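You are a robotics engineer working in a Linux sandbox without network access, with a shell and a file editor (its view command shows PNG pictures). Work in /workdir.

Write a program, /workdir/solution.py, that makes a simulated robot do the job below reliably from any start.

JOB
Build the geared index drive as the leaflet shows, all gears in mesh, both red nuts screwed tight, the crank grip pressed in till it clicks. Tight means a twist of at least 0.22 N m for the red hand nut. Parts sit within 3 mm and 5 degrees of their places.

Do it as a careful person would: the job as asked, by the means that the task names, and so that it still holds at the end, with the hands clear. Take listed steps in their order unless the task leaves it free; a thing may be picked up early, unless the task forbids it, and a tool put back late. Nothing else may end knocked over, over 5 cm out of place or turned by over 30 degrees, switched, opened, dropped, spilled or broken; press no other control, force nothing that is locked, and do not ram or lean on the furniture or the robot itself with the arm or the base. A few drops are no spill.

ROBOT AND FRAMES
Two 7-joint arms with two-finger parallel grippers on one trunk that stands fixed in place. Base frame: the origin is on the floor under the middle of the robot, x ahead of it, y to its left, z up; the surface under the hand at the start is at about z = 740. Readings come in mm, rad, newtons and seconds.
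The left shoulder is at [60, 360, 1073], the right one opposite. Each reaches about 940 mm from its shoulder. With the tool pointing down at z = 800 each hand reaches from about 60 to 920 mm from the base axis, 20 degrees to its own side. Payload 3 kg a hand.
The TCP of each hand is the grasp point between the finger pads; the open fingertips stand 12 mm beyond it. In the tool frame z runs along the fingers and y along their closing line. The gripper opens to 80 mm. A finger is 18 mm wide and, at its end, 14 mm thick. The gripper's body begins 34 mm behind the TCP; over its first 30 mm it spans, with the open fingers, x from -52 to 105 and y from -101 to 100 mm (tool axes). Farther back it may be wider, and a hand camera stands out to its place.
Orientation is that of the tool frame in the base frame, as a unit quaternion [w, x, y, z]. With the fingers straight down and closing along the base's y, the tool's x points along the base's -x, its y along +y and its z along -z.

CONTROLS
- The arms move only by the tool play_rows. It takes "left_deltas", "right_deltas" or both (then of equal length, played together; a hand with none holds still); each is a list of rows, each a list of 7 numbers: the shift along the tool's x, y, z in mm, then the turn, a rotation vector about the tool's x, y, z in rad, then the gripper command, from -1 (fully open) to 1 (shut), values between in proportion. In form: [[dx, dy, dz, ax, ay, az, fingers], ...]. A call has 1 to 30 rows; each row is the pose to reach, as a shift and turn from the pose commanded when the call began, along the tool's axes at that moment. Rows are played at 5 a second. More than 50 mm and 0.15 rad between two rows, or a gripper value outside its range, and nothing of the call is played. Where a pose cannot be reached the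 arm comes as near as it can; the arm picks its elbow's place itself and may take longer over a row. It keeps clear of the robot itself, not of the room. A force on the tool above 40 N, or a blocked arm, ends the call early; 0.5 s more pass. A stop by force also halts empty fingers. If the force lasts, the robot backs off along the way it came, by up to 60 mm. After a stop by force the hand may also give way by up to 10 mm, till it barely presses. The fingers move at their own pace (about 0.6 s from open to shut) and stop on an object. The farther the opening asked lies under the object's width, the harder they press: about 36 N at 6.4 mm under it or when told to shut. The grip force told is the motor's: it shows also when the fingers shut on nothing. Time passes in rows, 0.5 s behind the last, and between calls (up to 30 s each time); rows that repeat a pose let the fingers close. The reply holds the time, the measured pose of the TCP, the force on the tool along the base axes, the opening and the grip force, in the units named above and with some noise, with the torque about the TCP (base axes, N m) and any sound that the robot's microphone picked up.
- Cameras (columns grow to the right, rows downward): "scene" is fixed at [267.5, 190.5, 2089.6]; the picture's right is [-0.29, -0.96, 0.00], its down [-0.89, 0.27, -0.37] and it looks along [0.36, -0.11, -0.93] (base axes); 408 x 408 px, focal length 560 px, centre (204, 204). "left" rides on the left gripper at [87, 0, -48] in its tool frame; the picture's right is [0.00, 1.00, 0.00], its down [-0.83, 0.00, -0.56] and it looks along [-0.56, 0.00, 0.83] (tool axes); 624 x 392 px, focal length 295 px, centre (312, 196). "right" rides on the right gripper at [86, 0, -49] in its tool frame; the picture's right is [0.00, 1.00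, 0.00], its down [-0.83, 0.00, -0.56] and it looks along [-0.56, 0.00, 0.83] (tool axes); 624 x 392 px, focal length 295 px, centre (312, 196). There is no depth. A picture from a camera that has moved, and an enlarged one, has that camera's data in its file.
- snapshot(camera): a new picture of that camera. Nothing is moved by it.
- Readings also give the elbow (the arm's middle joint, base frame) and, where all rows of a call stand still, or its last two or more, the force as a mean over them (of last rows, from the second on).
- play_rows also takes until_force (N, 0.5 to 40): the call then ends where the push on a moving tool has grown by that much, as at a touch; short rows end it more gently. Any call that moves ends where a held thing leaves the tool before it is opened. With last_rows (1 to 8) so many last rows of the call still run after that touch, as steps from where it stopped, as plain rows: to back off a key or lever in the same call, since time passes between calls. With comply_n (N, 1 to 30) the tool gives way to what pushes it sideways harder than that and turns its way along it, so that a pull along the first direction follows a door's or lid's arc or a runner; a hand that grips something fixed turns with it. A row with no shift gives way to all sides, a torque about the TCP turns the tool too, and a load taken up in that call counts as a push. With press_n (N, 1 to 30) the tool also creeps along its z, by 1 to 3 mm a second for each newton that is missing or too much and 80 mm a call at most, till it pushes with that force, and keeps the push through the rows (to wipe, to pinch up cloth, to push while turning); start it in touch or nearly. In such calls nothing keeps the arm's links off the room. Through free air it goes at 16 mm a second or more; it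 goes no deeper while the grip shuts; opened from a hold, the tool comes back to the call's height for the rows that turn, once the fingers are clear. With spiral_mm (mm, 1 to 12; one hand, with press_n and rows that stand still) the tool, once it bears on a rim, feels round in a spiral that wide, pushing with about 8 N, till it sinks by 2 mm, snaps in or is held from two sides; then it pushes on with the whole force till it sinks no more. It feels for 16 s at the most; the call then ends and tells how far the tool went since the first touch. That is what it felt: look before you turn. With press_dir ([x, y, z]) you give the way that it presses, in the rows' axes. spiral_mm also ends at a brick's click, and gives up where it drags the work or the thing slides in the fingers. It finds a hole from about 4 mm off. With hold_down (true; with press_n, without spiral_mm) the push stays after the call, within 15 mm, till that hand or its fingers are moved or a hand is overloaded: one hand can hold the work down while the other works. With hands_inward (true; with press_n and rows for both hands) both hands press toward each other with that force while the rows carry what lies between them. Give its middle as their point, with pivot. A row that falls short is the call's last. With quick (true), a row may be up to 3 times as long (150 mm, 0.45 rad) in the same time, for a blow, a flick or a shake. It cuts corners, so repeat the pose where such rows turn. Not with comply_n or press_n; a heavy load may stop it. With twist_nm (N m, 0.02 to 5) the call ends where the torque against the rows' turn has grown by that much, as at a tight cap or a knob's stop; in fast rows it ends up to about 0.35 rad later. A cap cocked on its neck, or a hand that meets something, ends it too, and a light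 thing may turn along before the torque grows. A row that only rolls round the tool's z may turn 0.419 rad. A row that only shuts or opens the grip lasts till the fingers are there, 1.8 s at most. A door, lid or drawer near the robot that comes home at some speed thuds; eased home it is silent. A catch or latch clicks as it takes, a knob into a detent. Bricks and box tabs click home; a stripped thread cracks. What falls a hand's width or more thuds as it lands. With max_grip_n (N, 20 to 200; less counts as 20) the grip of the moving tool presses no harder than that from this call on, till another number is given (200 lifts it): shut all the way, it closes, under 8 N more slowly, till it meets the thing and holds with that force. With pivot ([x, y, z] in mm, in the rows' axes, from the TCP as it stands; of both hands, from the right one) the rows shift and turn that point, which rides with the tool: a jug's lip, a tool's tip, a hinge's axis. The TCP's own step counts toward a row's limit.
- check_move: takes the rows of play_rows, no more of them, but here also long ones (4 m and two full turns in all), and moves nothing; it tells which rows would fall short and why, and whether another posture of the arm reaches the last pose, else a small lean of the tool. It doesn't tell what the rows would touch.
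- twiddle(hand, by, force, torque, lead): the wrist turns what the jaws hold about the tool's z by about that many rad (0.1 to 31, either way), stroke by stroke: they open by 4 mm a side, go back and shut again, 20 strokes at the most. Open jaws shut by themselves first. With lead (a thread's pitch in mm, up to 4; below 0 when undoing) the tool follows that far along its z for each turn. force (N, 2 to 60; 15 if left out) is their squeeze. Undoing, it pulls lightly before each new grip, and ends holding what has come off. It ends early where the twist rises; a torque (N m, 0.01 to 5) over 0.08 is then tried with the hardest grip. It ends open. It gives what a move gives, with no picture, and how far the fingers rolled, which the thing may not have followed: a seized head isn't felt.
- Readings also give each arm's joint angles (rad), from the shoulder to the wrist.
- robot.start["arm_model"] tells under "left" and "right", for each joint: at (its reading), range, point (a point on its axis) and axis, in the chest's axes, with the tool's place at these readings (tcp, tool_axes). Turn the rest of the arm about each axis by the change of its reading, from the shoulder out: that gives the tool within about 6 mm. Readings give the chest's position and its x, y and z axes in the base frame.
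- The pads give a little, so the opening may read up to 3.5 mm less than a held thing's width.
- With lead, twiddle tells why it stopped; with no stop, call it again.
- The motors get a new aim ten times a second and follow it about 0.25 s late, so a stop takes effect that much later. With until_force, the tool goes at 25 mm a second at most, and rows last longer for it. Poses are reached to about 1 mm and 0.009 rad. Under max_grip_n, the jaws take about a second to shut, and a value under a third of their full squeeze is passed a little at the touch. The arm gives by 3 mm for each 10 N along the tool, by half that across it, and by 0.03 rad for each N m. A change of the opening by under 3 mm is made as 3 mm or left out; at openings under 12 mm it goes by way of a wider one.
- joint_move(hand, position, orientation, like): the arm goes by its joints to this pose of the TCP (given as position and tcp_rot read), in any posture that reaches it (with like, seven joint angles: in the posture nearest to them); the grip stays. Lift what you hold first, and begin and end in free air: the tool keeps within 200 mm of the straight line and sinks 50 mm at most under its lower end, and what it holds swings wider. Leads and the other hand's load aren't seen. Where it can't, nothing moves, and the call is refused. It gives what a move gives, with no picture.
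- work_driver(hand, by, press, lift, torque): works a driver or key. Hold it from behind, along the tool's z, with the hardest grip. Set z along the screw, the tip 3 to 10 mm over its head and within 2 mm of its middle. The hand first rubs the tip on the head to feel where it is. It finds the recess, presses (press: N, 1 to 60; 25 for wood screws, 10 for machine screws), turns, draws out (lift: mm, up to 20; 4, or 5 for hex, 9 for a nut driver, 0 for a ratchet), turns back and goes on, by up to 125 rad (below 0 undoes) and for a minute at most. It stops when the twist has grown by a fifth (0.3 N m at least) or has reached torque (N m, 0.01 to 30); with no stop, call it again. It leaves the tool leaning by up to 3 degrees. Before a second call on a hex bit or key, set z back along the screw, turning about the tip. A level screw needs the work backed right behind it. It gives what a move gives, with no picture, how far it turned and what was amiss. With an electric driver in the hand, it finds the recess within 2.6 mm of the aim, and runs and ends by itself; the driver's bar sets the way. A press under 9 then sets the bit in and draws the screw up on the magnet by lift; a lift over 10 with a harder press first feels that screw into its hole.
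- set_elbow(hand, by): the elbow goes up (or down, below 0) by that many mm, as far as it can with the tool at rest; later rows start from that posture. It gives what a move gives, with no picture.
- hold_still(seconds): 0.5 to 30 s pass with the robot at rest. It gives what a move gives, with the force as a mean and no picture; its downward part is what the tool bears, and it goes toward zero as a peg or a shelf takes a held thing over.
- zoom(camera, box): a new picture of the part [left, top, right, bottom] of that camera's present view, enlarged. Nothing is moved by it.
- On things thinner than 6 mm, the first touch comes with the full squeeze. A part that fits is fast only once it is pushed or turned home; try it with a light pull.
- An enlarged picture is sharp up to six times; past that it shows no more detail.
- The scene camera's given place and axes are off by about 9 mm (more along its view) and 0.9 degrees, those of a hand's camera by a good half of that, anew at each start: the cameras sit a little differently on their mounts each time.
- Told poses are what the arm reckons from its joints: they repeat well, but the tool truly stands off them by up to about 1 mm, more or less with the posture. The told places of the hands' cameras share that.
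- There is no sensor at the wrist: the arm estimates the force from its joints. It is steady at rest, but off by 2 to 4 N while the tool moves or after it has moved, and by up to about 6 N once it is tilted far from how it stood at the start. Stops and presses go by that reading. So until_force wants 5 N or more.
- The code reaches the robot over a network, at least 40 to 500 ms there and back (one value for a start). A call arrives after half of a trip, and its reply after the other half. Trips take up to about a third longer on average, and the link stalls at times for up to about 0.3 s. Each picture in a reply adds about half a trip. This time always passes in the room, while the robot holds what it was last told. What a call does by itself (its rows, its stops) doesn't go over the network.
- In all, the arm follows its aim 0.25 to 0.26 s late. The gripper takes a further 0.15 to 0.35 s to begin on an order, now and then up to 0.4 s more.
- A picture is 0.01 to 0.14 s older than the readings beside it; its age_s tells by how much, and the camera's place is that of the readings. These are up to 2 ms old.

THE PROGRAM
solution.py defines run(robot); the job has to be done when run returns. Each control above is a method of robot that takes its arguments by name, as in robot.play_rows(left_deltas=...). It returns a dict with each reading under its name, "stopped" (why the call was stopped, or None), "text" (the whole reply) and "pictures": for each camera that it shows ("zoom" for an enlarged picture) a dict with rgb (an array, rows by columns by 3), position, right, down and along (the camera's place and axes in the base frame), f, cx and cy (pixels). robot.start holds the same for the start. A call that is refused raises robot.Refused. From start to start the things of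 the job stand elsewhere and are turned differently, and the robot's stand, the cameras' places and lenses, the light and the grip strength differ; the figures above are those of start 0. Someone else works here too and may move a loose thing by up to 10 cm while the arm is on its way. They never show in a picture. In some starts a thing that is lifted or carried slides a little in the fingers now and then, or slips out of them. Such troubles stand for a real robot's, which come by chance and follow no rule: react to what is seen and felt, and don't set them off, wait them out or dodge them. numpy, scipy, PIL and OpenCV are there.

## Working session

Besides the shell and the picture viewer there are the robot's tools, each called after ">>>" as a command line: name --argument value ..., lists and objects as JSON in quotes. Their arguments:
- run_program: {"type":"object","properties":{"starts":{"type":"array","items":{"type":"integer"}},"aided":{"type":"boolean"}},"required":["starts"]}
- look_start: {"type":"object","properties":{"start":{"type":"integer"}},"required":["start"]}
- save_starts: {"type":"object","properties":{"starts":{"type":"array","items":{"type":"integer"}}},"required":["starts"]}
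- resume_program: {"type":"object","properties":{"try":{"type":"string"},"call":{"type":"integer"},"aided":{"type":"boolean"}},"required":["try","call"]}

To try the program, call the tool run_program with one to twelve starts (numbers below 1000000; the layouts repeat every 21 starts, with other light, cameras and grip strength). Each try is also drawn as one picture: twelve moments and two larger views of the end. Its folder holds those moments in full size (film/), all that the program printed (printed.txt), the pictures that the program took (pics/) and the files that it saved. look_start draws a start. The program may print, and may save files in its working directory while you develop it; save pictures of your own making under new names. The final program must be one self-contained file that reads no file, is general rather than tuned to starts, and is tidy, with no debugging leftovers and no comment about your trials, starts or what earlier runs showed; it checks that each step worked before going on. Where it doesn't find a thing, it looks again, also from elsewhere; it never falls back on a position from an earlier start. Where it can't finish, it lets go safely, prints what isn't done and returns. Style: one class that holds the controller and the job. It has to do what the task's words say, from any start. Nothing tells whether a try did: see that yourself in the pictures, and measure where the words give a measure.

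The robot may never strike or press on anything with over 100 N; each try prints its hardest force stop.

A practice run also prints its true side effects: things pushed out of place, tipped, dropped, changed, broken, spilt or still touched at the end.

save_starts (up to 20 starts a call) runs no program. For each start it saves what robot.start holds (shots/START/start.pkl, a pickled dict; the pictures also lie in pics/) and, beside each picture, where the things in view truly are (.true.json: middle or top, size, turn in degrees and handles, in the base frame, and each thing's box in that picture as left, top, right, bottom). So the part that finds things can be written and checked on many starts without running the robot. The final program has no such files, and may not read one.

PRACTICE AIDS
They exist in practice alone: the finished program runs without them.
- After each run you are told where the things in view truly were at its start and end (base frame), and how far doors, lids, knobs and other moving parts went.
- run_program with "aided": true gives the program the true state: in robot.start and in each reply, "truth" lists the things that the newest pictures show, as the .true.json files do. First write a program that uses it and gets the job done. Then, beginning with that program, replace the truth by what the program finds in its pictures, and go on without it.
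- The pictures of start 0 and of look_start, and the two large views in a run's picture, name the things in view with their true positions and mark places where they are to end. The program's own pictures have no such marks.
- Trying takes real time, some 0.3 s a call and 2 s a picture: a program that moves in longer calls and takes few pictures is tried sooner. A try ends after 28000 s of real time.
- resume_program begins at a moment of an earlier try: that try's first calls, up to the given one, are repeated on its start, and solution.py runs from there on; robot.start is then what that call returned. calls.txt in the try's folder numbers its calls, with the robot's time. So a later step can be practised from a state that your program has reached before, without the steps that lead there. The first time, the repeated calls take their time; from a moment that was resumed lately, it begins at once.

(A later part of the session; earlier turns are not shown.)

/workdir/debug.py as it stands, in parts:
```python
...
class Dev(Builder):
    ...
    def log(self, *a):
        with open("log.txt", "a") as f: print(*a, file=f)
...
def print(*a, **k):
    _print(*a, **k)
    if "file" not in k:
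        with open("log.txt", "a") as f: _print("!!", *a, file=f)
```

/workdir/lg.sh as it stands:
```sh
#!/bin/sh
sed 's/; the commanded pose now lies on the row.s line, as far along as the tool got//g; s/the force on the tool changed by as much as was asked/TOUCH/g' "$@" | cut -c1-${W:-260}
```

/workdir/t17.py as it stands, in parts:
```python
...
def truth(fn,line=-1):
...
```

>>> run_program --starts '[21,22,23,24,25,26,27,28,29,30]' --aided true

```text
start 21: the program ran to its end; ended at 1202 s after 544 calls; force stops 0; side effects: none; picture: runs/017_start21/film.png
truly, at the start (base frame, mm): short white spacer middle [655.0, 321.0, 753.0], turned -73.0 degrees; short white spacer middle [638.0, 378.0, 753.0], turned -73.0 degrees; tall blue spacer middle [620.0, 436.0, 759.0], turned -73.0 degrees; middle gear middle [644.0, -158.0, 752.0], turned -103.0 degrees; crank gear middle [895.0, 292.0, 760.0], turned -98.0 degrees; walnut pinion middle [648.0, -308.0, 746.0], turned -109.0 degrees; marked index gear middle [796.0, -334.0, 752.0], turned -88.0 degrees; beech pillar middle [717.0, 339.0, 771.0], turned -73.0 degrees; beech pillar middle [700.0, 397.0, 771.0], turned -73.0 degrees; cherry bridge middle [861.0, 22.0, 746.0], turned -91.0 degrees; crank arm middle [848.0, 401.0, 746.0], turned -87.0 degrees; red hand nut middle [765.0, -174.0, 749.0], turned -60.0 degrees; red hand nut middle [828.0, -179.0, 749.0], turned -69.0 degrees; crank grip middle [683.0, 454.0, 771.0], turned -73.0 degrees; drive base middle [730.0, 70.0, 785.0], turned -90.0 degrees; peg board middle [668.0, 390.0, 751.0], turned -73.0 degrees
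truly, at the end (base frame, mm): middle gear middle [749.0, 114.0, 778.0], turned -180.0 degrees; crank gear middle [687.0, 150.0, 786.0], turned -79.0 degrees; walnut pinion middle [749.0, 114.0, 784.0], turned -90.0 degrees; marked index gear middle [750.0, 30.0, 791.0], turned -84.0 degrees; beech pillar middle [749.0, 181.0, 780.0], turned -72.0 degrees; beech pillar middle [750.0, -49.0, 780.0], turned -157.0 degrees; cherry bridge middle [750.0, 66.0, 809.0], turned -90.0 degrees; crank arm middle [685.0, 163.0, 800.0], turned 101.0 degrees; red hand nut middle [749.0, -49.0, 824.0], turned -60.0 degrees; red hand nut middle [750.0, 181.0, 824.0], turned -52.0 degrees; crank grip middle [681.0, 180.0, 816.0], turned -105.0 degrees; peg board middle [668.0, 390.0, 751.0], turned -74.0 degrees; drive base middle [729.0, 69.0, 785.0], turned -90.0 degrees
The drive is built.

start 22: the program ran to its end; ended at 1019 s after 566 calls; force stops 0; side effects: none; picture: runs/017_start22/film.png
truly, at the start (base frame, mm): short white spacer middle [564.0, 281.0, 753.0], turned -95.0 degrees; short white spacer middle [569.0, 341.0, 753.0], turned -95.0 degrees; tall blue spacer middle [574.0, 401.0, 759.0], turned -95.0 degrees; middle gear middle [680.0, -161.0, 752.0], turned -79.0 degrees; crank gear middle [823.0, 317.0, 760.0], turned -86.0 degrees; walnut pinion middle [575.0, -316.0, 746.0], turned -94.0 degrees; marked index gear middle [811.0, -330.0, 752.0], turned -109.0 degrees; beech pillar middle [628.0, 276.0, 771.0], turned -95.0 degrees; beech pillar middle [633.0, 336.0, 771.0], turned -95.0 degrees; cherry bridge middle [865.0, 87.0, 746.0], turned -91.0 degrees; crank arm middle [761.0, 431.0, 746.0], turned -73.0 degrees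; red hand nut middle [819.0, -124.0, 749.0], turned -72.0 degrees; red hand nut middle [801.0, -212.0, 749.0], turned -72.0 degrees; crank grip middle [638.0, 395.0, 771.0], turned -95.0 degrees; peg board middle [601.0, 341.0, 751.0], turned -95.0 degrees; drive base middle [730.0, 70.0, 785.0], turned -90.0 degrees
truly, at the end (base frame, mm): middle gear middle [749.0, 116.0, 778.0], turned 90.0 degrees; crank gear middle [687.0, 151.0, 786.0], turned -75.0 degrees; walnut pinion middle [749.0, 116.0, 784.0], turned -90.0 degrees; marked index gear middle [749.0, 32.0, 791.0], turned -84.0 degrees; beech pillar middle [749.0, -47.0, 780.0], turned -169.0 degrees; beech pillar middle [749.0, 183.0, 780.0], turned -110.0 degrees; cherry bridge middle [750.0, 68.0, 809.0], turned -90.0 degrees; crank arm middle [574.0, 10.0, 746.0], turned -30.0 degrees; red hand nut middle [819.0, -124.0, 749.0], turned -72.0 degrees; red hand nut middle [594.0, 79.0, 755.0], turned -90.0 degrees; crank grip middle [638.0, 396.0, 771.0], turned -95.0 degrees; peg board middle [601.0, 341.0, 751.0], turned -95.0 degrees; drive base middle [729.0, 70.0, 785.0], turned -90.0 degrees
Trouble: the bridge isn't where it was seen
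Trouble: the bridge isn't where it was seen
Trouble: the bridge isn't where it was seen
Trouble: the nut slipped out of the fingers
Trouble: the nut can't be taken where it lies
Trouble: the nut can't be taken where it lies
Trouble: the nut can't be taken where it lies
Trouble: the nut can't be taken where it lies
Trouble: the nut can't be taken where it lies
Trouble: the nut can't be taken where it lies
Not done: nut, nut, crank arm, crank grip

start 23: the program ran to its end; ended at 1311 s after 561 calls; force stops 0; side effects: none; picture: runs/017_start23/film.png
truly, at the start (base frame, mm): short white spacer middle [588.0, 330.0, 753.0], turned -102.0 degrees; short white spacer middle [600.0, 389.0, 753.0], turned -102.0 degrees; tall blue spacer middle [612.0, 448.0, 759.0], turned -102.0 degrees; middle gear middle [608.0, -163.0, 752.0], turned -63.0 degrees; crank gear middle [787.0, 275.0, 760.0], turned -81.0 degrees; walnut pinion middle [636.0, -332.0, 746.0], turned -84.0 degrees; marked index gear middle [836.0, -289.0, 752.0], turned -101.0 degrees; beech pillar middle [652.0, 317.0, 771.0], turned -102.0 degrees; beech pillar middle [664.0, 376.0, 771.0], turned -102.0 degrees; cherry bridge middle [877.0, 42.0, 746.0], turned -87.0 degrees; crank arm middle [891.0, 386.0, 746.0], turned -100.0 degrees; red hand nut middle [717.0, -158.0, 749.0], turned -79.0 degrees; red hand nut middle [802.0, -146.0, 749.0], turned -128.0 degrees; crank grip middle [676.0, 434.0, 771.0], turned -102.0 degrees; drive base middle [730.0, 70.0, 785.0], turned -90.0 degrees; peg board middle [632.0, 385.0, 751.0], turned -102.0 degrees
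truly, at the end (base frame, mm): middle gear middle [750.0, 114.0, 778.0], turned -90.0 degrees; crank gear middle [687.0, 151.0, 786.0], turned -76.0 degrees; walnut pinion middle [749.0, 114.0, 784.0], turned 0.0 degrees; marked index gear middle [749.0, 30.0, 791.0], turned -84.0 degrees; beech pillar middle [750.0, 181.0, 780.0], turned -102.0 degrees; beech pillar middle [749.0, -48.0, 780.0], turned 167.0 degrees; cherry bridge middle [749.0, 66.0, 809.0], turned -90.0 degrees; crank arm middle [684.0, 164.0, 800.0], turned 104.0 degrees; red hand nut middle [750.0, 181.0, 824.0], turned -119.0 degrees; red hand nut middle [749.0, -49.0, 824.0], turned -119.0 degrees; crank grip middle [679.0, 181.0, 816.0], turned -117.0 degrees; peg board middle [632.0, 385.0, 751.0], turned -102.0 degrees; drive base middle [729.0, 69.0, 785.0], turned -90.0 degrees
Trouble: the pinion isn't where it was seen
Trouble: the pinion slipped out of the fingers
Trouble: the crank arm isn't where it was seen
The drive is built.

start 24: the program ran to its end; ended at 1030 s after 572 calls; force stops 0; side effects: none; picture: runs/017_start24/film.png
truly, at the start (base frame, mm): short white spacer middle [594.0, 294.0, 753.0], turned -83.0 degrees; short white spacer middle [587.0, 354.0, 753.0], turned -83.0 degrees; tall blue spacer middle [580.0, 413.0, 759.0], turned -83.0 degrees; middle gear middle [685.0, -179.0, 752.0], turned -91.0 degrees; crank gear middle [795.0, 288.0, 760.0], turned -106.0 degrees; walnut pinion middle [684.0, -321.0, 746.0], turned -97.0 degrees; marked index gear middle [847.0, -304.0, 752.0], turned -79.0 degrees; beech pillar middle [659.0, 302.0, 771.0], turned -83.0 degrees; beech pillar middle [652.0, 361.0, 771.0], turned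 -83.0 degrees; cherry bridge middle [877.0, 83.0, 746.0], turned -82.0 degrees; crank arm middle [832.0, 421.0, 746.0], turned -104.0 degrees; red hand nut middle [864.0, -96.0, 749.0], turned -93.0 degrees; red hand nut middle [781.0, -158.0, 749.0], turned -91.0 degrees; crank grip middle [644.0, 421.0, 771.0], turned -83.0 degrees; peg board middle [619.0, 360.0, 751.0], turned -83.0 degrees; drive base middle [730.0, 70.0, 785.0], turned -90.0 degrees
truly, at the end (base frame, mm): middle gear middle [751.0, 116.0, 778.0], turned -91.0 degrees; crank gear middle [688.0, 152.0, 786.0], turned -75.0 degrees; walnut pinion middle [751.0, 116.0, 784.0], turned -91.0 degrees; marked index gear middle [751.0, 32.0, 791.0], turned -25.0 degrees; beech pillar middle [751.0, 183.0, 780.0], turned -98.0 degrees; beech pillar middle [751.0, -47.0, 780.0], turned -173.0 degrees; cherry bridge middle [751.0, 68.0, 809.0], turned -90.0 degrees; crank arm middle [574.0, 10.0, 746.0], turned 150.0 degrees; red hand nut middle [750.0, 183.0, 831.0], turned 106.0 degrees; red hand nut middle [572.0, 90.0, 749.0], turned -30.0 degrees; peg board middle [619.0, 360.0, 751.0], turned -83.0 degrees; drive base middle [731.0, 71.0, 785.0], turned -90.0 degrees
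Trouble: the pinion isn't where it was seen
Trouble: no clear way for the hand
Trouble: the nut didn't get tight
Trouble: the base doesn't show clearly
Trouble: the base doesn't show clearly
Trouble: the base doesn't show clearly
Trouble: the base doesn't show clearly
Trouble: the base doesn't show clearly
Not done: nut, nut, crank arm, crank grip

start 25: the program ran to its end; ended at 1145 s after 525 calls; force stops 0; side effects: none; picture: runs/017_start25/film.png
truly, at the start (base frame, mm): short white spacer middle [598.0, 309.0, 753.0], turned -94.0 degrees; short white spacer middle [603.0, 369.0, 753.0], turned -94.0 degrees; tall blue spacer middle [607.0, 428.0, 759.0], turned -94.0 degrees; middle gear middle [619.0, -166.0, 752.0], turned -48.0 degrees; crank gear middle [847.0, 312.0, 760.0], turned -63.0 degrees; walnut pinion middle [661.0, -315.0, 746.0], turned -78.0 degrees; marked index gear middle [834.0, -332.0, 752.0], turned -63.0 degrees; beech pillar middle [663.0, 304.0, 771.0], turned -94.0 degrees; beech pillar middle [668.0, 364.0, 771.0], turned -94.0 degrees; cherry bridge middle [865.0, 24.0, 746.0], turned -96.0 degrees; crank arm middle [815.0, 427.0, 746.0], turned -104.0 degrees; red hand nut middle [792.0, -119.0, 749.0], turned -78.0 degrees; red hand nut middle [861.0, -144.0, 749.0], turned -102.0 degrees; crank grip middle [672.0, 424.0, 771.0], turned -94.0 degrees; drive base middle [730.0, 70.0, 785.0], turned -90.0 degrees; peg board middle [635.0, 369.0, 751.0], turned -94.0 degrees
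truly, at the end (base frame, mm): middle gear middle [750.0, 114.0, 778.0], turned -90.0 degrees; crank gear middle [687.0, 150.0, 786.0], turned -76.0 degrees; walnut pinion middle [750.0, 114.0, 784.0], turned 0.0 degrees; marked index gear middle [749.0, 30.0, 791.0], turned -24.0 degrees; beech pillar middle [750.0, 180.0, 780.0], turned -110.0 degrees; beech pillar middle [749.0, -49.0, 780.0], turned 175.0 degrees; cherry bridge middle [749.0, 66.0, 809.0], turned -90.0 degrees; crank arm middle [684.0, 163.0, 800.0], turned 104.0 degrees; red hand nut middle [749.0, -49.0, 824.0], turned -177.0 degrees; red hand nut middle [750.0, 181.0, 824.0], turned -120.0 degrees; crank grip middle [680.0, 180.0, 817.0], turned -109.0 degrees; peg board middle [635.0, 369.0, 751.0], turned -94.0 degrees; drive base middle [730.0, 69.0, 785.0], turned -90.0 degrees
The drive is built.

start 26: the program ran to its end; ended at 1403 s after 689 calls; force stops 0; side effects: none; picture: runs/017_start26/film.png
truly, at the start (base frame, mm): short white spacer middle [606.0, 324.0, 753.0], turned -101.0 degrees; short white spacer middle [617.0, 383.0, 753.0], turned -101.0 degrees; tall blue spacer middle [628.0, 442.0, 759.0], turned -101.0 degrees; middle gear middle [618.0, -171.0, 752.0], turned -53.0 degrees; crank gear middle [799.0, 283.0, 760.0], turned -101.0 degrees; walnut pinion middle [713.0, -351.0, 746.0], turned -43.0 degrees; marked index gear middle [845.0, -309.0, 752.0], turned -85.0 degrees; beech pillar middle [670.0, 312.0, 771.0], turned -101.0 degrees; beech pillar middle [681.0, 371.0, 771.0], turned -101.0 degrees; cherry bridge middle [868.0, 36.0, 746.0], turned -90.0 degrees; crank arm middle [771.0, 413.0, 746.0], turned -78.0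 degrees; red hand nut middle [725.0, -175.0, 749.0], turned -74.0 degrees; red hand nut middle [865.0, -134.0, 749.0], turned -60.0 degrees; crank grip middle [692.0, 430.0, 771.0], turned -101.0 degrees; peg board middle [650.0, 379.0, 751.0], turned -101.0 degrees; drive base middle [730.0, 70.0, 785.0], turned -90.0 degrees
truly, at the end (base frame, mm): middle gear middle [750.0, 114.0, 778.0], turned -87.0 degrees; crank gear middle [687.0, 150.0, 786.0], turned -167.0 degrees; walnut pinion middle [750.0, 114.0, 784.0], turned 3.0 degrees; marked index gear middle [749.0, 30.0, 791.0], turned -98.0 degrees; beech pillar middle [750.0, 181.0, 780.0], turned -118.0 degrees; beech pillar middle [749.0, -49.0, 780.0], turned 143.0 degrees; cherry bridge middle [749.0, 66.0, 809.0], turned -90.0 degrees; crank arm middle [574.0, 11.0, 746.0], turned -120.0 degrees; red hand nut middle [749.0, -49.0, 824.0], turned -58.0 degrees; red hand nut middle [750.0, 181.0, 824.0], turned -58.0 degrees; crank grip middle [692.0, 430.0, 771.0], turned -101.0 degrees; peg board middle [650.0, 379.0, 751.0], turned -101.0 degrees; drive base middle [729.0, 69.0, 785.0], turned -90.0 degrees
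Trouble: the middle gear slipped out of the fingers
Trouble: the middle gear slipped out of the fingers
Trouble: the index gear didn't go down
Trouble: the nut isn't where it was seen
Trouble: the crank gear doesn't show clearly
Trouble: the crank gear doesn't show clearly
Trouble: the crank gear doesn't show clearly
Trouble: the crank gear doesn't show clearly
Trouble: the crank gear doesn't show clearly
Trouble: the crank gear doesn't show clearly
Trouble: the crank gear doesn't show clearly
Not done: crank arm, crank grip

start 27: the program ran to its end; ended at 777 s after 487 calls; force stops 0; side effects: drive nut1 is still touched; picture: runs/017_start27/film.png
truly, at the start (base frame, mm): short white spacer middle [667.0, 274.0, 753.0], turned -79.0 degrees; short white spacer middle [655.0, 333.0, 753.0], turned -79.0 degrees; tall blue spacer middle [644.0, 392.0, 759.0], turned -79.0 degrees; middle gear middle [673.0, -153.0, 752.0], turned -99.0 degrees; crank gear middle [820.0, 312.0, 760.0], turned -88.0 degrees; walnut pinion middle [668.0, -305.0, 746.0], turned -69.0 degrees; marked index gear middle [818.0, -328.0, 752.0], turned -111.0 degrees; beech pillar middle [731.0, 287.0, 771.0], turned -79.0 degrees; beech pillar middle [719.0, 346.0, 771.0], turned -79.0 degrees; cherry bridge middle [896.0, 157.0, 746.0], turned -85.0 degrees; crank arm middle [826.0, 405.0, 746.0], turned -116.0 degrees; red hand nut middle [810.0, -194.0, 749.0], turned -122.0 degrees; red hand nut middle [888.0, -95.0, 749.0], turned -68.0 degrees; crank grip middle [707.0, 404.0, 771.0], turned -79.0 degrees; peg board middle [687.0, 342.0, 751.0], turned -79.0 degrees; drive base middle [730.0, 70.0, 785.0], turned -90.0 degrees
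truly, at the end (base frame, mm): middle gear middle [749.0, 115.0, 778.0], turned 0.0 degrees; crank gear middle [687.0, 151.0, 786.0], turned -75.0 degrees; walnut pinion middle [749.0, 115.0, 784.0], turned -90.0 degrees; marked index gear middle [749.0, 31.0, 791.0], turned -84.0 degrees; beech pillar middle [749.0, 182.0, 780.0], turned -81.0 degrees; cherry bridge middle [749.0, 67.0, 809.0], turned -90.0 degrees; crank arm middle [574.0, 10.0, 746.0], turned 150.0 degrees; red hand nut middle [810.0, -194.0, 749.0], turned -122.0 degrees; red hand nut middle [888.0, -94.0, 880.0], turned -68.0 degrees; crank grip middle [707.0, 405.0, 771.0], turned -79.0 degrees; drive base middle [729.0, 70.0, 785.0], turned -90.0 degrees; peg board middle [687.0, 343.0, 751.0], turned -79.0 degrees; drive leaflet middle [1081.0, 148.0, 873.0], turned -93.0 degrees
Trouble: the bridge isn't where it was seen
Trouble: the bridge isn't where it was seen
Trouble: the nut can't be taken where it lies
Trouble: the nut can't be taken where it lies
Trouble: the nut can't be taken where it lies
Trouble: the nut can't be taken where it lies
Trouble: the nut can't be taken where it lies
Trouble: no clear way for the hand
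Trouble: no clear way for the hand
Trouble: no clear way for the hand
Trouble: no clear way for the hand
Trouble: no clear way for the hand
Not done: nut, nut, crank arm, crank grip

start 28: the program ran to its end; ended at 1132 s after 508 calls; force stops 0; side effects: none; picture: runs/017_start28/film.png
truly, at the start (base frame, mm): short white spacer middle [564.0, 280.0, 753.0], turned -94.0 degrees; short white spacer middle [568.0, 339.0, 753.0], turned -94.0 degrees; tall blue spacer middle [572.0, 399.0, 759.0], turned -94.0 degrees; middle gear middle [680.0, -174.0, 752.0], turned -75.0 degrees; crank gear middle [748.0, 310.0, 760.0], turned -107.0 degrees; walnut pinion middle [605.0, -295.0, 746.0], turned -110.0 degrees; marked index gear middle [833.0, -306.0, 752.0], turned -87.0 degrees; beech pillar middle [628.0, 275.0, 771.0], turned -94.0 degrees; beech pillar middle [633.0, 335.0, 771.0], turned -94.0 degrees; cherry bridge middle [880.0, 57.0, 746.0], turned -99.0 degrees; crank arm middle [776.0, 411.0, 746.0], turned -104.0 degrees; red hand nut middle [781.0, -160.0, 749.0], turned -87.0 degrees; red hand nut middle [874.0, -135.0, 749.0], turned -94.0 degrees; crank grip middle [637.0, 394.0, 771.0], turned -94.0 degrees; peg board middle [601.0, 339.0, 751.0], turned -94.0 degrees; drive base middle [730.0, 70.0, 785.0], turned -90.0 degrees
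truly, at the end (base frame, mm): middle gear middle [750.0, 114.0, 778.0], turned 90.0 degrees; crank gear middle [687.0, 150.0, 786.0], turned -77.0 degrees; walnut pinion middle [750.0, 114.0, 784.0], turned -90.0 degrees; marked index gear middle [750.0, 30.0, 791.0], turned -84.0 degrees; beech pillar middle [750.0, 181.0, 780.0], turned -110.0 degrees; beech pillar middle [749.0, -49.0, 780.0], turned 175.0 degrees; cherry bridge middle [749.0, 67.0, 809.0], turned -90.0 degrees; crank arm middle [684.0, 163.0, 800.0], turned 103.0 degrees; red hand nut middle [750.0, -49.0, 824.0], turned -55.0 degrees; red hand nut middle [750.0, 181.0, 824.0], turned -116.0 degrees; crank grip middle [680.0, 180.0, 817.0], turned -114.0 degrees; peg board middle [601.0, 340.0, 751.0], turned -94.0 degrees; drive base middle [730.0, 69.0, 785.0], turned -90.0 degrees
The drive is built.

start 29: the program ran to its end; ended at 1148 s after 555 calls; force stops 0; side effects: none; picture: runs/017_start29/film.png
truly, at the start (base frame, mm): short white spacer middle [617.0, 318.0, 753.0], turned -77.0 degrees; short white spacer middle [603.0, 377.0, 753.0], turned -77.0 degrees; tall blue spacer middle [589.0, 435.0, 759.0], turned -77.0 degrees; middle gear middle [653.0, -199.0, 752.0], turned -82.0 degrees; crank gear middle [829.0, 291.0, 760.0], turned -89.0 degrees; walnut pinion middle [696.0, -347.0, 746.0], turned -85.0 degrees; marked index gear middle [810.0, -310.0, 752.0], turned -86.0 degrees; beech pillar middle [680.0, 333.0, 771.0], turned -77.0 degrees; beech pillar middle [666.0, 392.0, 771.0], turned -77.0 degrees; cherry bridge middle [896.0, 81.0, 746.0], turned -98.0 degrees; crank arm middle [932.0, 321.0, 746.0], turned -68.0 degrees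; red hand nut middle [820.0, -181.0, 749.0], turned -83.0 degrees; red hand nut middle [745.0, -194.0, 749.0], turned -89.0 degrees; crank grip middle [652.0, 450.0, 771.0], turned -77.0 degrees; peg board middle [634.0, 387.0, 751.0], turned -77.0 degrees; drive base middle [730.0, 70.0, 785.0], turned -90.0 degrees
truly, at the end (base frame, mm): middle gear middle [749.0, 114.0, 778.0], turned 91.0 degrees; crank gear middle [687.0, 150.0, 786.0], turned -79.0 degrees; walnut pinion middle [749.0, 115.0, 784.0], turned -89.0 degrees; marked index gear middle [749.0, 30.0, 791.0], turned -84.0 degrees; beech pillar middle [749.0, 181.0, 780.0], turned -84.0 degrees; beech pillar middle [750.0, -49.0, 780.0], turned -154.0 degrees; cherry bridge middle [749.0, 67.0, 809.0], turned -90.0 degrees; crank arm middle [684.0, 163.0, 800.0], turned 101.0 degrees; red hand nut middle [749.0, 181.0, 824.0], turned -113.0 degrees; red hand nut middle [749.0, -49.0, 824.0], turned -116.0 degrees; crank grip middle [681.0, 180.0, 817.0], turned -108.0 degrees; peg board middle [634.0, 387.0, 751.0], turned -77.0 degrees; drive base middle [729.0, 69.0, 785.0], turned -90.0 degrees
Trouble: the crank arm can't be taken where it lies
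Trouble: the crank arm can't be taken where it lies
The drive is built.

start 30: the program ran to its end; ended at 1271 s after 610 calls; force stops 0; side effects: none; picture: runs/017_start30/film.png
truly, at the start (base frame, mm): short white spacer middle [627.0, 318.0, 753.0], turned -85.0 degrees; short white spacer middle [622.0, 378.0, 753.0], turned -85.0 degrees; tall blue spacer middle [617.0, 437.0, 759.0], turned -85.0 degrees; middle gear middle [684.0, -169.0, 752.0], turned -83.0 degrees; crank gear middle [888.0, 295.0, 760.0], turned -72.0 degrees; walnut pinion middle [687.0, -317.0, 746.0], turned -97.0 degrees; marked index gear middle [826.0, -282.0, 752.0], turned -89.0 degrees; beech pillar middle [692.0, 323.0, 771.0], turned -85.0 degrees; beech pillar middle [687.0, 383.0, 771.0], turned -85.0 degrees; cherry bridge middle [866.0, 97.0, 746.0], turned -83.0 degrees; crank arm middle [788.0, 356.0, 746.0], turned -114.0 degrees; red hand nut middle [856.0, -96.0, 749.0], turned -72.0 degrees; red hand nut middle [827.0, -172.0, 749.0], turned -85.0 degrees; crank grip middle [682.0, 443.0, 771.0], turned -85.0 degrees; peg board middle [654.0, 383.0, 751.0], turned -85.0 degrees; drive base middle [730.0, 70.0, 785.0], turned -90.0 degrees
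truly, at the end (base frame, mm): middle gear middle [749.0, 113.0, 778.0], turned 89.0 degrees; crank gear middle [687.0, 150.0, 786.0], turned -73.0 degrees; walnut pinion middle [749.0, 113.0, 784.0], turned -91.0 degrees; marked index gear middle [749.0, 30.0, 791.0], turned -84.0 degrees; beech pillar middle [749.0, 180.0, 780.0], turned -93.0 degrees; beech pillar middle [749.0, -50.0, 780.0], turned -175.0 degrees; cherry bridge middle [749.0, 66.0, 809.0], turned -90.0 degrees; crank arm middle [683.0, 163.0, 800.0], turned 107.0 degrees; red hand nut middle [749.0, 181.0, 824.0], turned -175.0 degrees; red hand nut middle [749.0, -49.0, 824.0], turned -118.0 degrees; crank grip middle [678.0, 179.0, 817.0], turned -116.0 degrees; peg board middle [654.0, 383.0, 751.0], turned -85.0 degrees; drive base middle [729.0, 69.0, 785.0], turned -90.0 degrees
Trouble: the pillar slipped out of the fingers
Trouble: the crank arm slipped out of the fingers
Trouble: the bridge has moved
Trouble: the nut slipped out of the fingers
Trouble: the right hand didn't get there (None)
The drive is built.
```

```bash
cd /workdir; cp job.py job_v2.py
grep -v "  close" runs/017_start21/log.txt | W=200 ./lg.sh | tail -70
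```

```text
[372 617s]  direct bridge 6.85 left 0 -81.48
[375 623s] o047 relocate bridge 0.89 <840.0 317.6 740.8 yaw -81.6 lean 0.0>
[380 630s]  gripped 27.40 25.20 [1.6, 0.5, -1.1]
[386 637s] o048 base 0.85 0.69 <731.0 68.8 758.6 yaw -90.0 lean 0.1>
[389 641s] o049 hold bridge 0.76 <752.6 65.0 851.1 yaw -89.9 lean 0.2> moved [-0.75  0.39  0.73] [-0.01  0.06  0.05] width 27.40
[393 646s]  lined up [ 0.88  0.1  29.5 ] [-0.2   0.22 -0.37] short 0
   <395 play_rows> stopped in row 8 (left hand): TOUCH []
[395 650s]  lowered [ 0.48 -1.6  12.2 ] [-0.5, -4.0, -0.4] [0.12, -0.11, 0.15]
[396 655s]  eased 0 [ 0.38 -0.3  -0.8 ] <751.3 66.9 817.7 yaw 90.0 lean 179.3> [-3.6, 1.5, 5.1]
[400 660s] o050 fitted bridge 0.79 <751.8 65.8 803.2 yaw -90.0 lean 0.0> local <3.1 20.7 44.6 yaw -0.0 lean 0.0>
[400 660s]  CHECKPOINT ck10 real 1126s
[400 660s]  ferry nut 4.80 right 12 -11.13
[404 668s] o051 relocate nut 0.83 <828.4 -179.6 739.7 yaw 51.0 lean 0.0>
[409 676s]  gripped 30.40 25.30 [-0.5, 2.2, 2.1]
[410 678s]  rest <576.1 88.8 740.6 yaw 105.0 lean 0.0>
[414 686s] o052 hold nut 0.81 <576.7 88.5 771.0 yaw 105.0 lean 0.5> moved [ 0.29 -0.25 -0.05] [-0.03 -0.36 -0.17] width 30.40
[418 693s]  direct nut 0.99 left 0 -15.04
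[422 700s] o053 relocate nut 0.82 <576.5 88.4 740.5 yaw 105.0 lean 0.0>
[427 707s]  gripped 30.40 24.90 [-0.1, -2.4, -0.8]
[432 714s] o054 base 0.80 0.75 <730.8 69.3 758.6 yaw -90.0 lean 0.0>
[435 717s] o055 hold nut 0.70 <751.6 180.5 848.0 yaw 90.3 lean 0.4> moved [-0.12  0.32  0.13] [-0.08  0.46 -0.19] width 30.40
[439 722s]  lined up [-0.05 -0.13 17.07] [ 0.37  0.12 -0.14] short 0
   <441 play_rows> stopped in row 4 (left hand): TOUCH []
[441 725s]  lowered [-0.15 -0.03  7.07] [0.0, 2.8, 0.1] [-0.22, 0.02, 0.09]
   <442 twiddle> None ['fingers rolled: 19.199', 'strokes: 7']
[442 791s]  twiddled <749.1 182.0 835.1 yaw -50.8 lean 179.1> 3.47 47.50 [-1.3, -0.9, 0.8] [0.1, -0.13, -0.06]
   <443 twiddle> None ['fingers rolled: 15.708', 'strokes: 6']
[443 855s]  twiddled <749.1 182.1 832.5 yaw -51.5 lean 179.6> 0.87 47.50 [-0.2, 2.0, 0.0] [-0.19, 0.07, 0.01]
   <444 twiddle> the twist at the wrist rose to the torque asked for ['fingers rolled: 2.374', 'strokes: 3', 'stopped: the twist at the wrist rose to the torque asked for']
[444 881s]  twiddled <748.9 181.8 832.0 yaw 8.0 lean 179.4> 0.37 47.50 [0.2, -1.6, -1.2] [0.3, -0.05, -0.04]
[448 885s] o056 fitted nut 0.75 <749.1 181.5 815.5 yaw -172.1 lean 0.0> local <-112.3 18.3 56.8 yaw -82.1 lean 0.0>
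[448 885s]  CHECKPOINT ck11 real 1701s
[448 885s]  direct nut 0.92 right 0 -0.71
[453 896s] o057 relocate nut 0.78 <765.2 -174.7 740.0 yaw 59.1 lean 0.0>
[458 903s]  gripped 30.40 24.70 [-0.5, 0.6, 0.1]
[463 909s] o058 base 0.85 0.79 <730.8 68.9 757.4 yaw -90.2 lean 0.1>
[466 913s] o059 hold nut 0.73 <751.9 -50.0 845.8 yaw 90.5 lean 0.5> moved [-0.48 -1.37  0.8 ] [ 0.34  0.3  -0.39] width 30.40
[470 917s]  lined up [ 0.64 -0.29 17.38] [-0.21 -0.13  0.17] short 0
   <472 play_rows> stopped in row 6 (right hand): TOUCH []
[472 921s]  lowered [0.24 0.11 7.18] [0.2, 1.9, 0.2] [-0.18, 0.17, 0.05]
   <473 twiddle> None ['fingers rolled: 17.802', 'strokes: 7']
[473 986s]  twiddled <749.6 -49.2 836.7 yaw 89.7 lean 179.4> 5.38 47.50 [0.0, 2.3, -0.2] [0.05, 0.04, -0.06]
   <474 twiddle> None ['fingers rolled: 15.708', 'strokes: 6']
[474 1050s]  twiddled <749.8 -50.3 833.7 yaw 89.2 lean 179.5> 2.38 47.50 [-0.1, 1.0, 0.1] [0.05, 0.07, -0.18]
   <475 twiddle> the twist at the wrist rose to the torque asked for ['fingers rolled: 4.538', 'strokes: 4', 'stopped: the twist at the wrist rose to the torque asked for']
[475 1086s]  twiddled <749.3 -50.0 833.3 yaw -119.2 lean 179.5> 1.98 47.30 [-0.3, 1.2, -1.1] [0.01, -0.04, -0.11]
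[479 1090s] o060 fitted nut 0.81 <750.2 -49.4 813.8 yaw 60.3 lean 0.0> local <118.2 19.8 56.2 yaw 150.5 lean 0.0>
[479 1090s]  CHECKPOINT ck12 real 2151s
[479 1090s]  direct crank arm 5.32 left 0 -30.11
[483 1098s] o061 relocate crank arm 0.81 <574.8 9.8 740.9 yaw -120.0 lean 0.0>
[488 1105s]  gripped 57.60 25.10 [-0.1, -0.4, 0.9]
[492 1113s] o062 fitted crank gear 0.87 <686.8 149.4 766.4 yaw 105.3 lean 0.0> local <-80.3 -44.2 8.9 yaw -164.5 lean 0.0>
[496 1116s] o063 hold crank arm 0.76 <683.0 161.3 820.7 yaw 105.1 lean 0.2> moved [-0.84  0.18  1.76] [-0.    0.19  0.06] width 57.60
[500 1123s]  lined up [-1.07  0.29 14.21] [ 0.22 -0.06 -0.26] short 0
[502 1127s]  lowered [-0.37  0.39  0.81] [-1.4, -1.2, 4.4] [0.16, 0.16, 0.18]
[506 1132s] o064 fitted crank arm 0.95 <683.9 162.4 794.2 yaw 105.1 lean 0.0> local <-93.3 -47.2 36.7 yaw -164.7 lean 0.0>
[506 1132s]  CHECKPOINT ck13 real 2200s
[506 1132s]  direct crank grip 0.14 left 0 15.00
[511 1149s] o065 relocate crank grip 0.79 <683.2 453.7 750.6 yaw 0.0 lean 0.0>
[516 1155s]  gripped 19.80 24.70 [0.0, 0.2, -2.0]
[520 1162s] o066 fitted crank arm 0.94 <685.0 162.4 794.2 yaw 105.4 lean 0.0> local <-93.4 -46.1 36.6 yaw -164.5 lean 0.0>
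[523 1164s] o067 hold crank grip 0.82 <680.7 179.3 823.3 yaw -29.6 lean 1.1> moved [ 0.14  0.35 -0.49] [-0.17 -1.05  0.  ] width 19.80
[527 1169s]  lined up [-0.16  1.   12.44] [-0.4  -0.07 -0.  ] short 0
[529 1172s]  lowered [0.44 0.9  1.24] [-0.1, -1.0, 4.9] [0.02, 0.07, 0.15]
   <530 play_rows> None ['heard: snap']
[530 1176s]  pressed 13 <682.7 180.0 829.6 yaw 165.7 lean 179.3> -1.86 [-2.2, 3.7, 13.7]
[537 1188s]  tip 0.03 [0.5, -2.3, 5.9]
[543 1199s] o068 lean 0.99 <682.6 179.6 794.9 yaw 105.4 lean 2.0> local <-110.5 -48.5 37.3 yaw -164.5 lean 2.0>
[543 1199s]  CHECKPOINT ck14 real 2315s
!! The drive is built.
```

View /workdir/runs/017_start21/film.png

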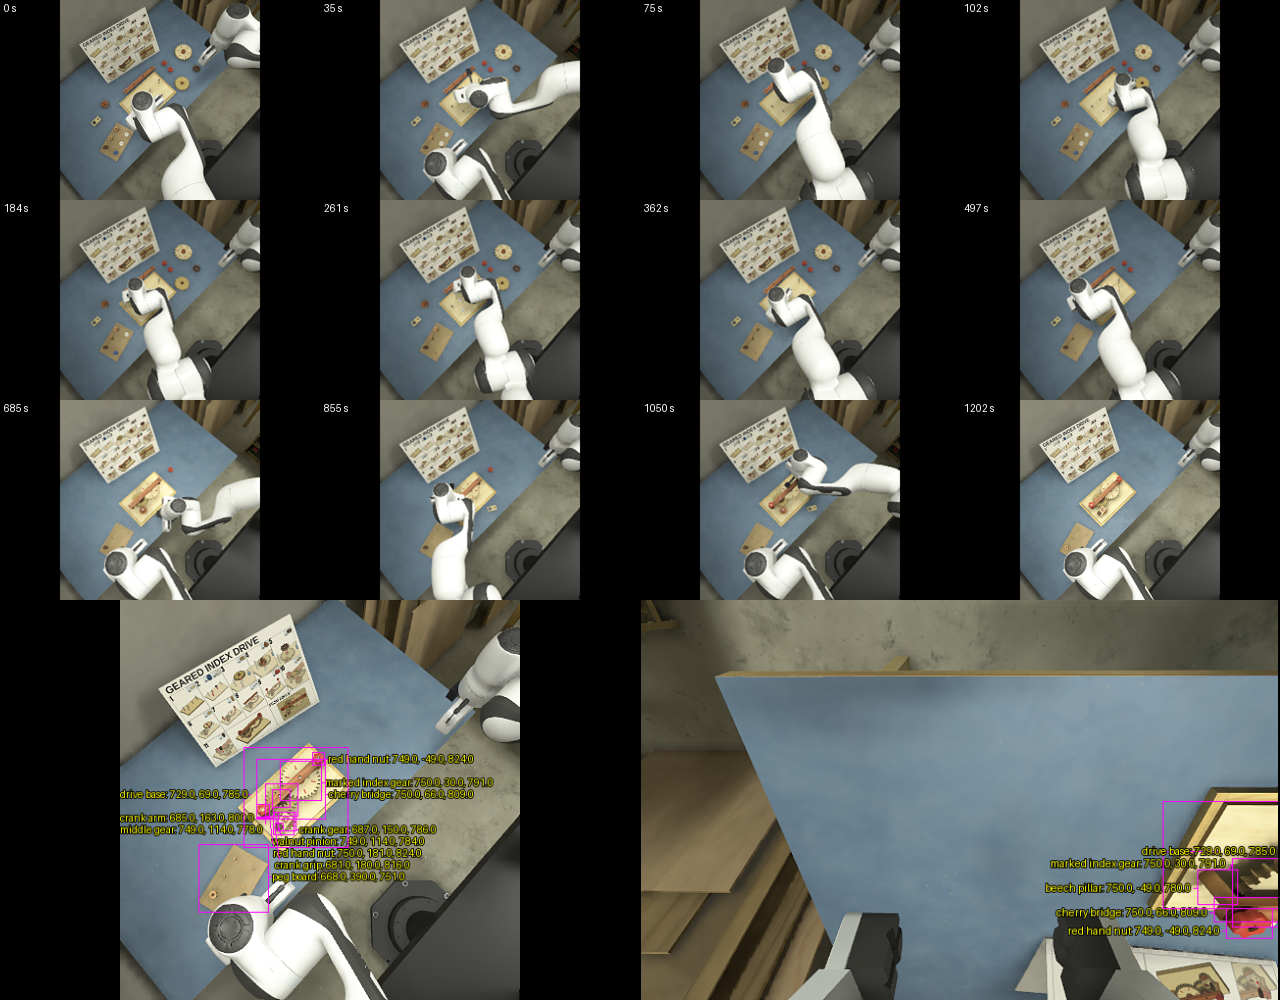

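```bash
cd /workdir && cat > tr.sh <<'E'
#!/bin/sh
# tr.sh run before after
grep -v "  close\|CHECKPOINT tr\| spot \|calibration view" runs/$1/log.txt | grep -B${2:-4} -A${3:-1} '^!! Tr' | W=${W:-190} ./lg.sh
E
chmod +x tr.sh; cat > tru.py <<'E'
import sys,re
# tru.py run name [from to]: truth changes of a thing
last=None
for l in open(f'runs/{sys.argv[1]}/truth.txt'):
    n,rest=l.split(' ',1)
    if len(sys.argv)>3 and not int(sys.argv[3])<=int(n)<=int(sys.argv[4]): continue
    cur=[t.strip().split(' [',1)[1] for t in rest.split(';') if sys.argv[2] in t]
    if cur and cur!=last: print(n,' | '.join(cur).replace('.0','')); last=cur
E
./tr.sh 017_start22 4 1 | head -60; python3 tru.py 017_start22 bridge | head -20; python3 tru.py 017_start22 nut 300 600 | head -20
```

```text
[354 549s] o043 relocate bridge 0.90 <864.3 87.2 740.5 yaw -91.3 lean 0.0>
   <356 play_rows> stopped in row 7 (left hand): TOUCH []
[357 559s]  slid <826.3 324.8 766.9 yaw 18.4 lean 155.8> [2.3, -3.5, 9.8]
[360 562s] o044 relocate bridge 0.05 <832.6 298.1 740.4 yaw -73.3 lean 0.0>
!! Trouble: the bridge isn't where it was seen
[364 571s]  slide left <854.0 255.2 766.5 yaw 11.9 lean 164.0> to <838.7 294.1 740.4 yaw -78.1 lean 0.0>
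[368 586s] o045 relocate bridge 0.94 <848.6 253.6 740.6 yaw -78.1 lean 0.0>
   <370 play_rows> stopped in row 7 (left hand): TOUCH []
[371 596s]  slid <847.5 293.7 766.2 yaw 11.5 lean 163.4> [3.1, -2.4, 9.7]
[374 600s] o046 relocate bridge 0.26 <841.4 287.1 740.5 yaw -77.5 lean 0.0>
!! Trouble: the bridge isn't where it was seen
[400 633s]  slide left <850.8 269.1 766.5 yaw 12.4 lean 164.0> to <835.6 288.0 740.4 yaw -72.6 lean 0.0>
[405 672s] o047 relocate bridge 0.94 <845.6 268.2 740.4 yaw -77.5 lean 0.0>
   <407 play_rows> stopped in row 7 (left hand): TOUCH []
[408 683s]  slid <842.2 287.7 766.4 yaw 17.3 lean 163.9> [0.8, -3.6, 8.8]
[411 687s] o048 relocate bridge 0.21 <840.1 272.4 740.5 yaw -74.2 lean 0.0>
!! Trouble: the bridge isn't where it was seen
[415 695s]  direct bridge 11.29 left 0 -77.34
--
[459 766s]  direct nut 0.99 left 0 -15.40
[463 772s] o055 relocate nut 0.79 <575.4 90.0 740.3 yaw 104.0 lean 0.0>
[468 778s]  gripped 30.10 40.30 [0.6, -0.9, -0.5]
   <470 play_rows> stopped in row 7 (left hand): the held thing left the tool; the commanded pose is now the measured one []
!! Trouble: the nut slipped out of the fingers
!! Trouble: the nut can't be taken where it lies
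!! Trouble: the nut can't be taken where it lies
!! Trouble: the nut can't be taken where it lies
!! Trouble: the nut can't be taken where it lies
!! Trouble: the nut can't be taken where it lies
!! Trouble: the nut can't be taken where it lies
!! Not done: nut, nut, crank arm, crank grip
4 865, 87, 746] y-91 t0
360 849, 253, 746] y-78 t0
374 846, 268, 746] y-78 t0
411 842, 273, 746] y-77 t0
427 711, -9, 884] y-90 t1
432 751, 67, 857] y-90 t0
442 750, 68, 809] y-90 t0
306 749, 116, 784] y-90 t0 | 819, -124, 749] y-72 t0 | 801, -212, 749] y-72 t0
455 749, 116, 784] y-90 t0 | 819, -124, 749] y-72 t0 | 576, 91, 779] y-15 t2
463 749, 116, 784] y-90 t0 | 819, -124, 749] y-72 t0 | 575, 90, 749] y-15 t0
474 749, 116, 784] y-90 t0 | 819, -124, 749] y-72 t0 | 594, 79, 755] y-90 t90
```

```bash
cd /workdir && for s in 23 26 30; do echo "=== $s"; ./tr.sh 017_start$s 3 2 | head -48; done; python3 tru.py 017_start23 pinion | head -8;  python3 tru.py 017_start23 "crank arm" | head -8; python3 tru.py 017_start26 "middle gear" | head; python3 tru.py 017_start30 pillar | head -12; python3 tru.py 017_start30 "crank arm" | head -6; python3 tru.py 017_start30 "red hand" | head -12
```

```text
=== 23
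[203 355s]  CHECKPOINT ck05 real 730s
[203 355s]  ferry pinion 2.21 right 0 -8.85
[207 361s] o022 relocate pinion 0.00 <636.3 -331.7 739.5 yaw 6.2 lean 0.0>
!! Trouble: the pinion isn't where it was seen
[211 369s]  ferry pinion 2.12 right 0 18.20
[214 379s] o023 relocate pinion 0.97 <662.7 -264.4 740.4 yaw 3.3 lean 0.0>
[219 386s]  gripped 52.90 35.30 [1.9, -0.5, 0.6]
[220 388s]  rest <574.8 10.7 739.5 yaw 14.9 lean 0.0>
   <221 play_rows> stopped in row 10 (right hand): the held thing left the tool; the commanded pose is now the measured one []
!! Trouble: the pinion slipped out of the fingers
[247 428s]  direct pinion 7.04 left 0 -2.55
[251 464s] o024 relocate pinion 0.94 <592.5 -42.2 739.8 yaw 12.4 lean 0.0>
--
[486 1173s] o058 hold crank arm 0.69 <566.4 16.4 768.3 yaw -101.8 lean 16.3> moved [10.03 -0.16 -1.01] [ -9.32  16.28 -16.59] width 57.30
[490 1184s]  direct crank arm 6.61 left 0 -30.00
[493 1188s] o059 relocate crank arm 0.13 <573.5 9.8 740.7 yaw -124.4 lean 0.0>
!! Trouble: the crank arm isn't where it was seen
[497 1195s]  direct crank arm 8.49 left 0 -49.47
[500 1206s] o060 relocate crank arm 0.87 <577.6 6.1 739.5 yaw -139.4 lean 0.0>
=== 26
[153 242s] o013 relocate middle gear 0.93 <617.2 -170.7 741.2 yaw 36.3 lean 0.0>
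[158 248s]  gripped 17.30 34.10 [2.4, 1.2, 0.4]
   <160 play_rows> stopped in row 4 (left hand): the held thing left the tool; the commanded pose is now the measured one []
!! Trouble: the middle gear slipped out of the fingers
[165 259s]  direct middle gear 1.45 left 0 -55.72
[169 274s] o014 relocate middle gear 0.93 <621.9 -166.4 741.2 yaw 34.0 lean 0.0>
[174 280s]  gripped 17.30 35.30 [3.3, -1.5, -0.9]
   <176 play_rows> stopped in row 5 (left hand): the held thing left the tool; the commanded pose is now the measured one []
!! Trouble: the middle gear slipped out of the fingers
[201 312s]  direct middle gear 1.46 left 0 -56.27
[205 347s] o015 relocate middle gear 0.93 <621.8 -165.9 741.3 yaw 33.5 lean 0.0>
--
[323 515s]  lowered [ 1.84  0.1  10.23] [-0.2, -0.7, 1.0] [-0.12, 0.08, 0.29]
[324 520s]  eased 1 [2.34 0.5  2.43] <748.8 31.1 808.6 yaw -173.9 lean 167.7> [-1.8, -1.9, 3.8]
[325 520s]  lowered [2.34 0.6  2.33] [-3.3, -2.7, 7.8] [-0.21, 0.01, 0.23]
!! Trouble: the index gear didn't go down
[331 527s] o034 base 0.80 0.83 <729.5 71.4 758.3 yaw -90.0 lean 0.0>
[331 527s] o035 fitted pinion 0.73 <749.6 117.1 778.4 yaw 153.3 lean 0.0> local <-45.6 20.1 20.1 yaw -116.6 lean 0.0>
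--
[467 729s] o055 hold nut 0.74 <576.1 91.0 771.1 yaw 45.0 lean 0.5> moved [-0.03  0.28  0.08] [-0.11  0.87 -0.33] width 30.20
[471 735s]  direct nut 1.00 left 0 -14.95
[475 741s] o056 relocate nut 0.00 <575.6 89.9 741.3 yaw 45.1 lean 0.0>
!! Trouble: the nut isn't where it was seen
[479 747s]  ferry nut 8.46 right 22 0.20
[483 758s] o057 relocate nut 0.86 <864.0 -132.8 740.1 yaw -0.2 lean 0.0>
--
[562 1194s] o067 relocate crank arm 0.83 <575.7 10.4 740.7 yaw -120.6 lean 0.0>
[567 1201s]  gripped 57.40 35.10 [0.2, -1.4, 0.5]
[571 1208s] o068 fitted crank gear 0.20 <687.1 151.8 766.5 yaw 19.2 lean 0.0> local <-80.4 -42.6 8.1 yaw 109.4 lean 0.0>
!! Trouble: the crank gear doesn't show clearly
[575 1213s] o069 fitted crank gear 0.28 <687.1 151.1 766.6 yaw 16.6 lean 0.0> local <-79.7 -42.6 8.2 yaw 106.8 lean 0.0>
!! Trouble: the crank gear doesn't show clearly
[576 1215s]  rest <574.4 11.2 740.4 yaw -120.2 lean 0.0>
[579 1221s] o070 hold crank arm 0.75 <575.6 11.0 770.2 yaw -121.0 lean 0.2> moved [-0.98  0.94  0.28] [0.01 0.34 0.78] width 57.40
--
[611 1280s] o071 relocate crank arm 0.83 <573.9 11.7 740.8 yaw -120.4 lean 0.0>
[616 1286s]  gripped 57.40 35.50 [2.0, 0.6, -2.2]
[620 1294s] o072 fitted crank gear 0.27 <687.0 151.2 766.6 yaw 17.3 lean 0.0> local <-79.8 -42.7 8.2 yaw 107.5 lean 0.0>
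!! Trouble: the crank gear doesn't show clearly
[624 1299s] o073 fitted crank gear 0.22 <687.2 151.5 766.6 yaw 18.5 lean 0.0> local <-80.2 -42.5 8.2 yaw 108.7 lean 0.0>
!! Trouble: the crank gear doesn't show clearly
[625 1301s]  rest <574.4 11.2 740.4 yaw -120.2 lean 0.0>
[628 1307s] o074 hold crank arm 0.73 <575.8 11.3 769.4 yaw -120.1 lean 0.2> moved [-0.39  0.42  0.4 ] [0.16 0.22 0.12] width 57.40
--
[635 1315s] o075 relocate crank arm 0.83 <573.3 11.9 740.8 yaw -120.3 lean 0.0>
[640 1321s]  gripped 57.40 35.10 [4.4, 0.3, -2.0]
[644 1329s] o076 fitted crank gear 0.20 <687.1 151.7 766.6 yaw 18.8 lean 0.0> local <-80.3 -42.6 8.1 yaw 109.1 lean 0.0>
!! Trouble: the crank gear doesn't show clearly
=== 30
[278 414s] o033 relocate pillar 0.93 <691.2 322.9 748.3 yaw 0.0 lean 0.0>
[283 420s]  gripped 19.30 26.10 [0.6, -1.1, -0.5]
   <285 play_rows> stopped in row 7 (left hand): the held thing left the tool; the commanded pose is now the measured one []
!! Trouble: the pillar slipped out of the fingers
[289 427s]  direct pillar 2.38 left 0 -15.00
[292 436s] o034 relocate pillar 0.94 <711.5 267.9 739.7 yaw 0.0 lean 0.0>
--
[353 520s]  gripped 31.20 25.80 [0.0, -1.5, -1.1]
[354 522s]  rest <573.8 9.1 738.4 yaw 150.1 lean 0.0>
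   <355 play_rows> stopped in row 8 (left hand): the held thing left the tool; the commanded pose is now the measured one ['heard: thud']
!! Trouble: the crank arm slipped out of the fingers
[356 526s]  slide left <858.1 181.5 766.1 yaw 7.0 lean 164.0> to <833.2 296.4 740.1 yaw -73.0 lean 0.0>
[360 535s] o043 relocate bridge 0.70 <864.7 96.4 739.2 yaw 97.1 lean 0.0>
!! Trouble: the bridge has moved
[386 568s]  slide left <859.5 181.7 764.4 yaw 7.1 lean 164.0> to <834.7 296.7 738.4 yaw -72.9 lean 0.0>
[391 606s] o044 relocate bridge 0.94 <864.3 96.6 738.1 yaw -82.9 lean 0.0>
--
[435 674s]  gripped 30.40 26.10 [0.1, -1.0, 1.0]
[436 675s]  rest <574.1 8.6 738.4 yaw -90.1 lean 0.0>
   <437 play_rows> stopped in row 4 (right hand): the held thing left the tool; the commanded pose is now the measured one []
!! Trouble: the nut slipped out of the fingers
   <441 play_rows> None ['right hand out of reach, approached as far as the arm can: row 1 (row 1: the arm is stretched; short by 3.0 mm and 0.087 rad)']
!! Trouble: the right hand didn't get there (None)
[466 719s]  ferry nut 11.86 right 22 -0.60
[469 753s] o051 relocate nut 0.83 <863.4 -133.5 739.7 yaw 60.2 lean 0.0>
4 636, -332, 746] y-84 t0
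207 663, -265, 746] y-87 t0
226 593, -43, 746] y-78 t0
261 749, 115, 831] y0 t0
264 750, 115, 828] y0 t0
275 750, 115, 784] y0 t0
330 751, 115, 784] y0 t0
441 749, 115, 784] y0 t0
4 891, 386, 746] y-100 t0
485 575, 11, 775] y-120 t3
493 578, 5, 746] y-139 t0
509 660, 158, 834] y105 t1
512 683, 163, 830] y104 t0
522 684, 164, 800] y105 t0
560 684, 164, 800] y104 t2
4 618, -171, 752] y-53 t0
165 622, -167, 752] y-56 t0
180 622, -166, 752] y-56 t0
214 751, 89, 892] y-90 t0
218 749, 114, 863] y-90 t0
228 750, 114, 778] y-90 t0
298 749, 114, 778] y-91 t0
330 751, 116, 778] y-87 t0
527 750, 116, 778] y-87 t0
558 750, 114, 778] y-87 t0
4 692, 323, 771] y-85 t0 | 687, 383, 771] y-85 t0
289 712, 268, 762] y-73 t0 | 687, 383, 771] y-85 t0
301 749, 181, 873] y-73 t1 | 687, 383, 771] y-85 t0
305 749, 181, 869] y-73 t0 | 687, 383, 771] y-85 t0
316 749, 181, 780] y-93 t0 | 687, 383, 771] y-85 t0
329 749, 181, 780] y-93 t0 | 748, -50, 872] y-175 t1
333 749, 181, 780] y-93 t0 | 749, -49, 870] y-175 t1
344 749, 181, 780] y-93 t0 | 750, -49, 780] y-175 t0
513 749, 182, 780] y-93 t0 | 749, -48, 780] y-175 t0
544 749, 180, 780] y-93 t0 | 749, -50, 780] y-175 t0
4 788, 356, 746] y-114 t0
360 756, 305, 746] y-128 t0
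558 658, 157, 833] y105 t0
561 683, 162, 830] y106 t0
571 684, 162, 800] y105 t5
609 683, 163, 800] y107 t1
4 856, -96, 749] y-72 t0 | 827, -172, 749] y-85 t0
445 863, -133, 749] y-179 t0 | 827, -172, 749] y-85 t0
478 574, 8, 777] y-150 t0 | 827, -172, 749] y-85 t0
486 575, 9, 749] y-150 t0 | 827, -172, 749] y-85 t0
495 747, 181, 860] y-150 t0 | 827, -172, 749] y-85 t0
499 747, 181, 857] y-150 t0 | 827, -172, 749] y-85 t0
513 749, 182, 824] y-175 t0 | 827, -172, 749] y-85 t0
527 749, 182, 824] y-175 t0 | 747, -49, 859] y-89 t0
531 749, 182, 824] y-175 t0 | 747, -49, 859] y-90 t0
544 749, 181, 824] y-175 t0 | 749, -49, 824] y-118 t0
```

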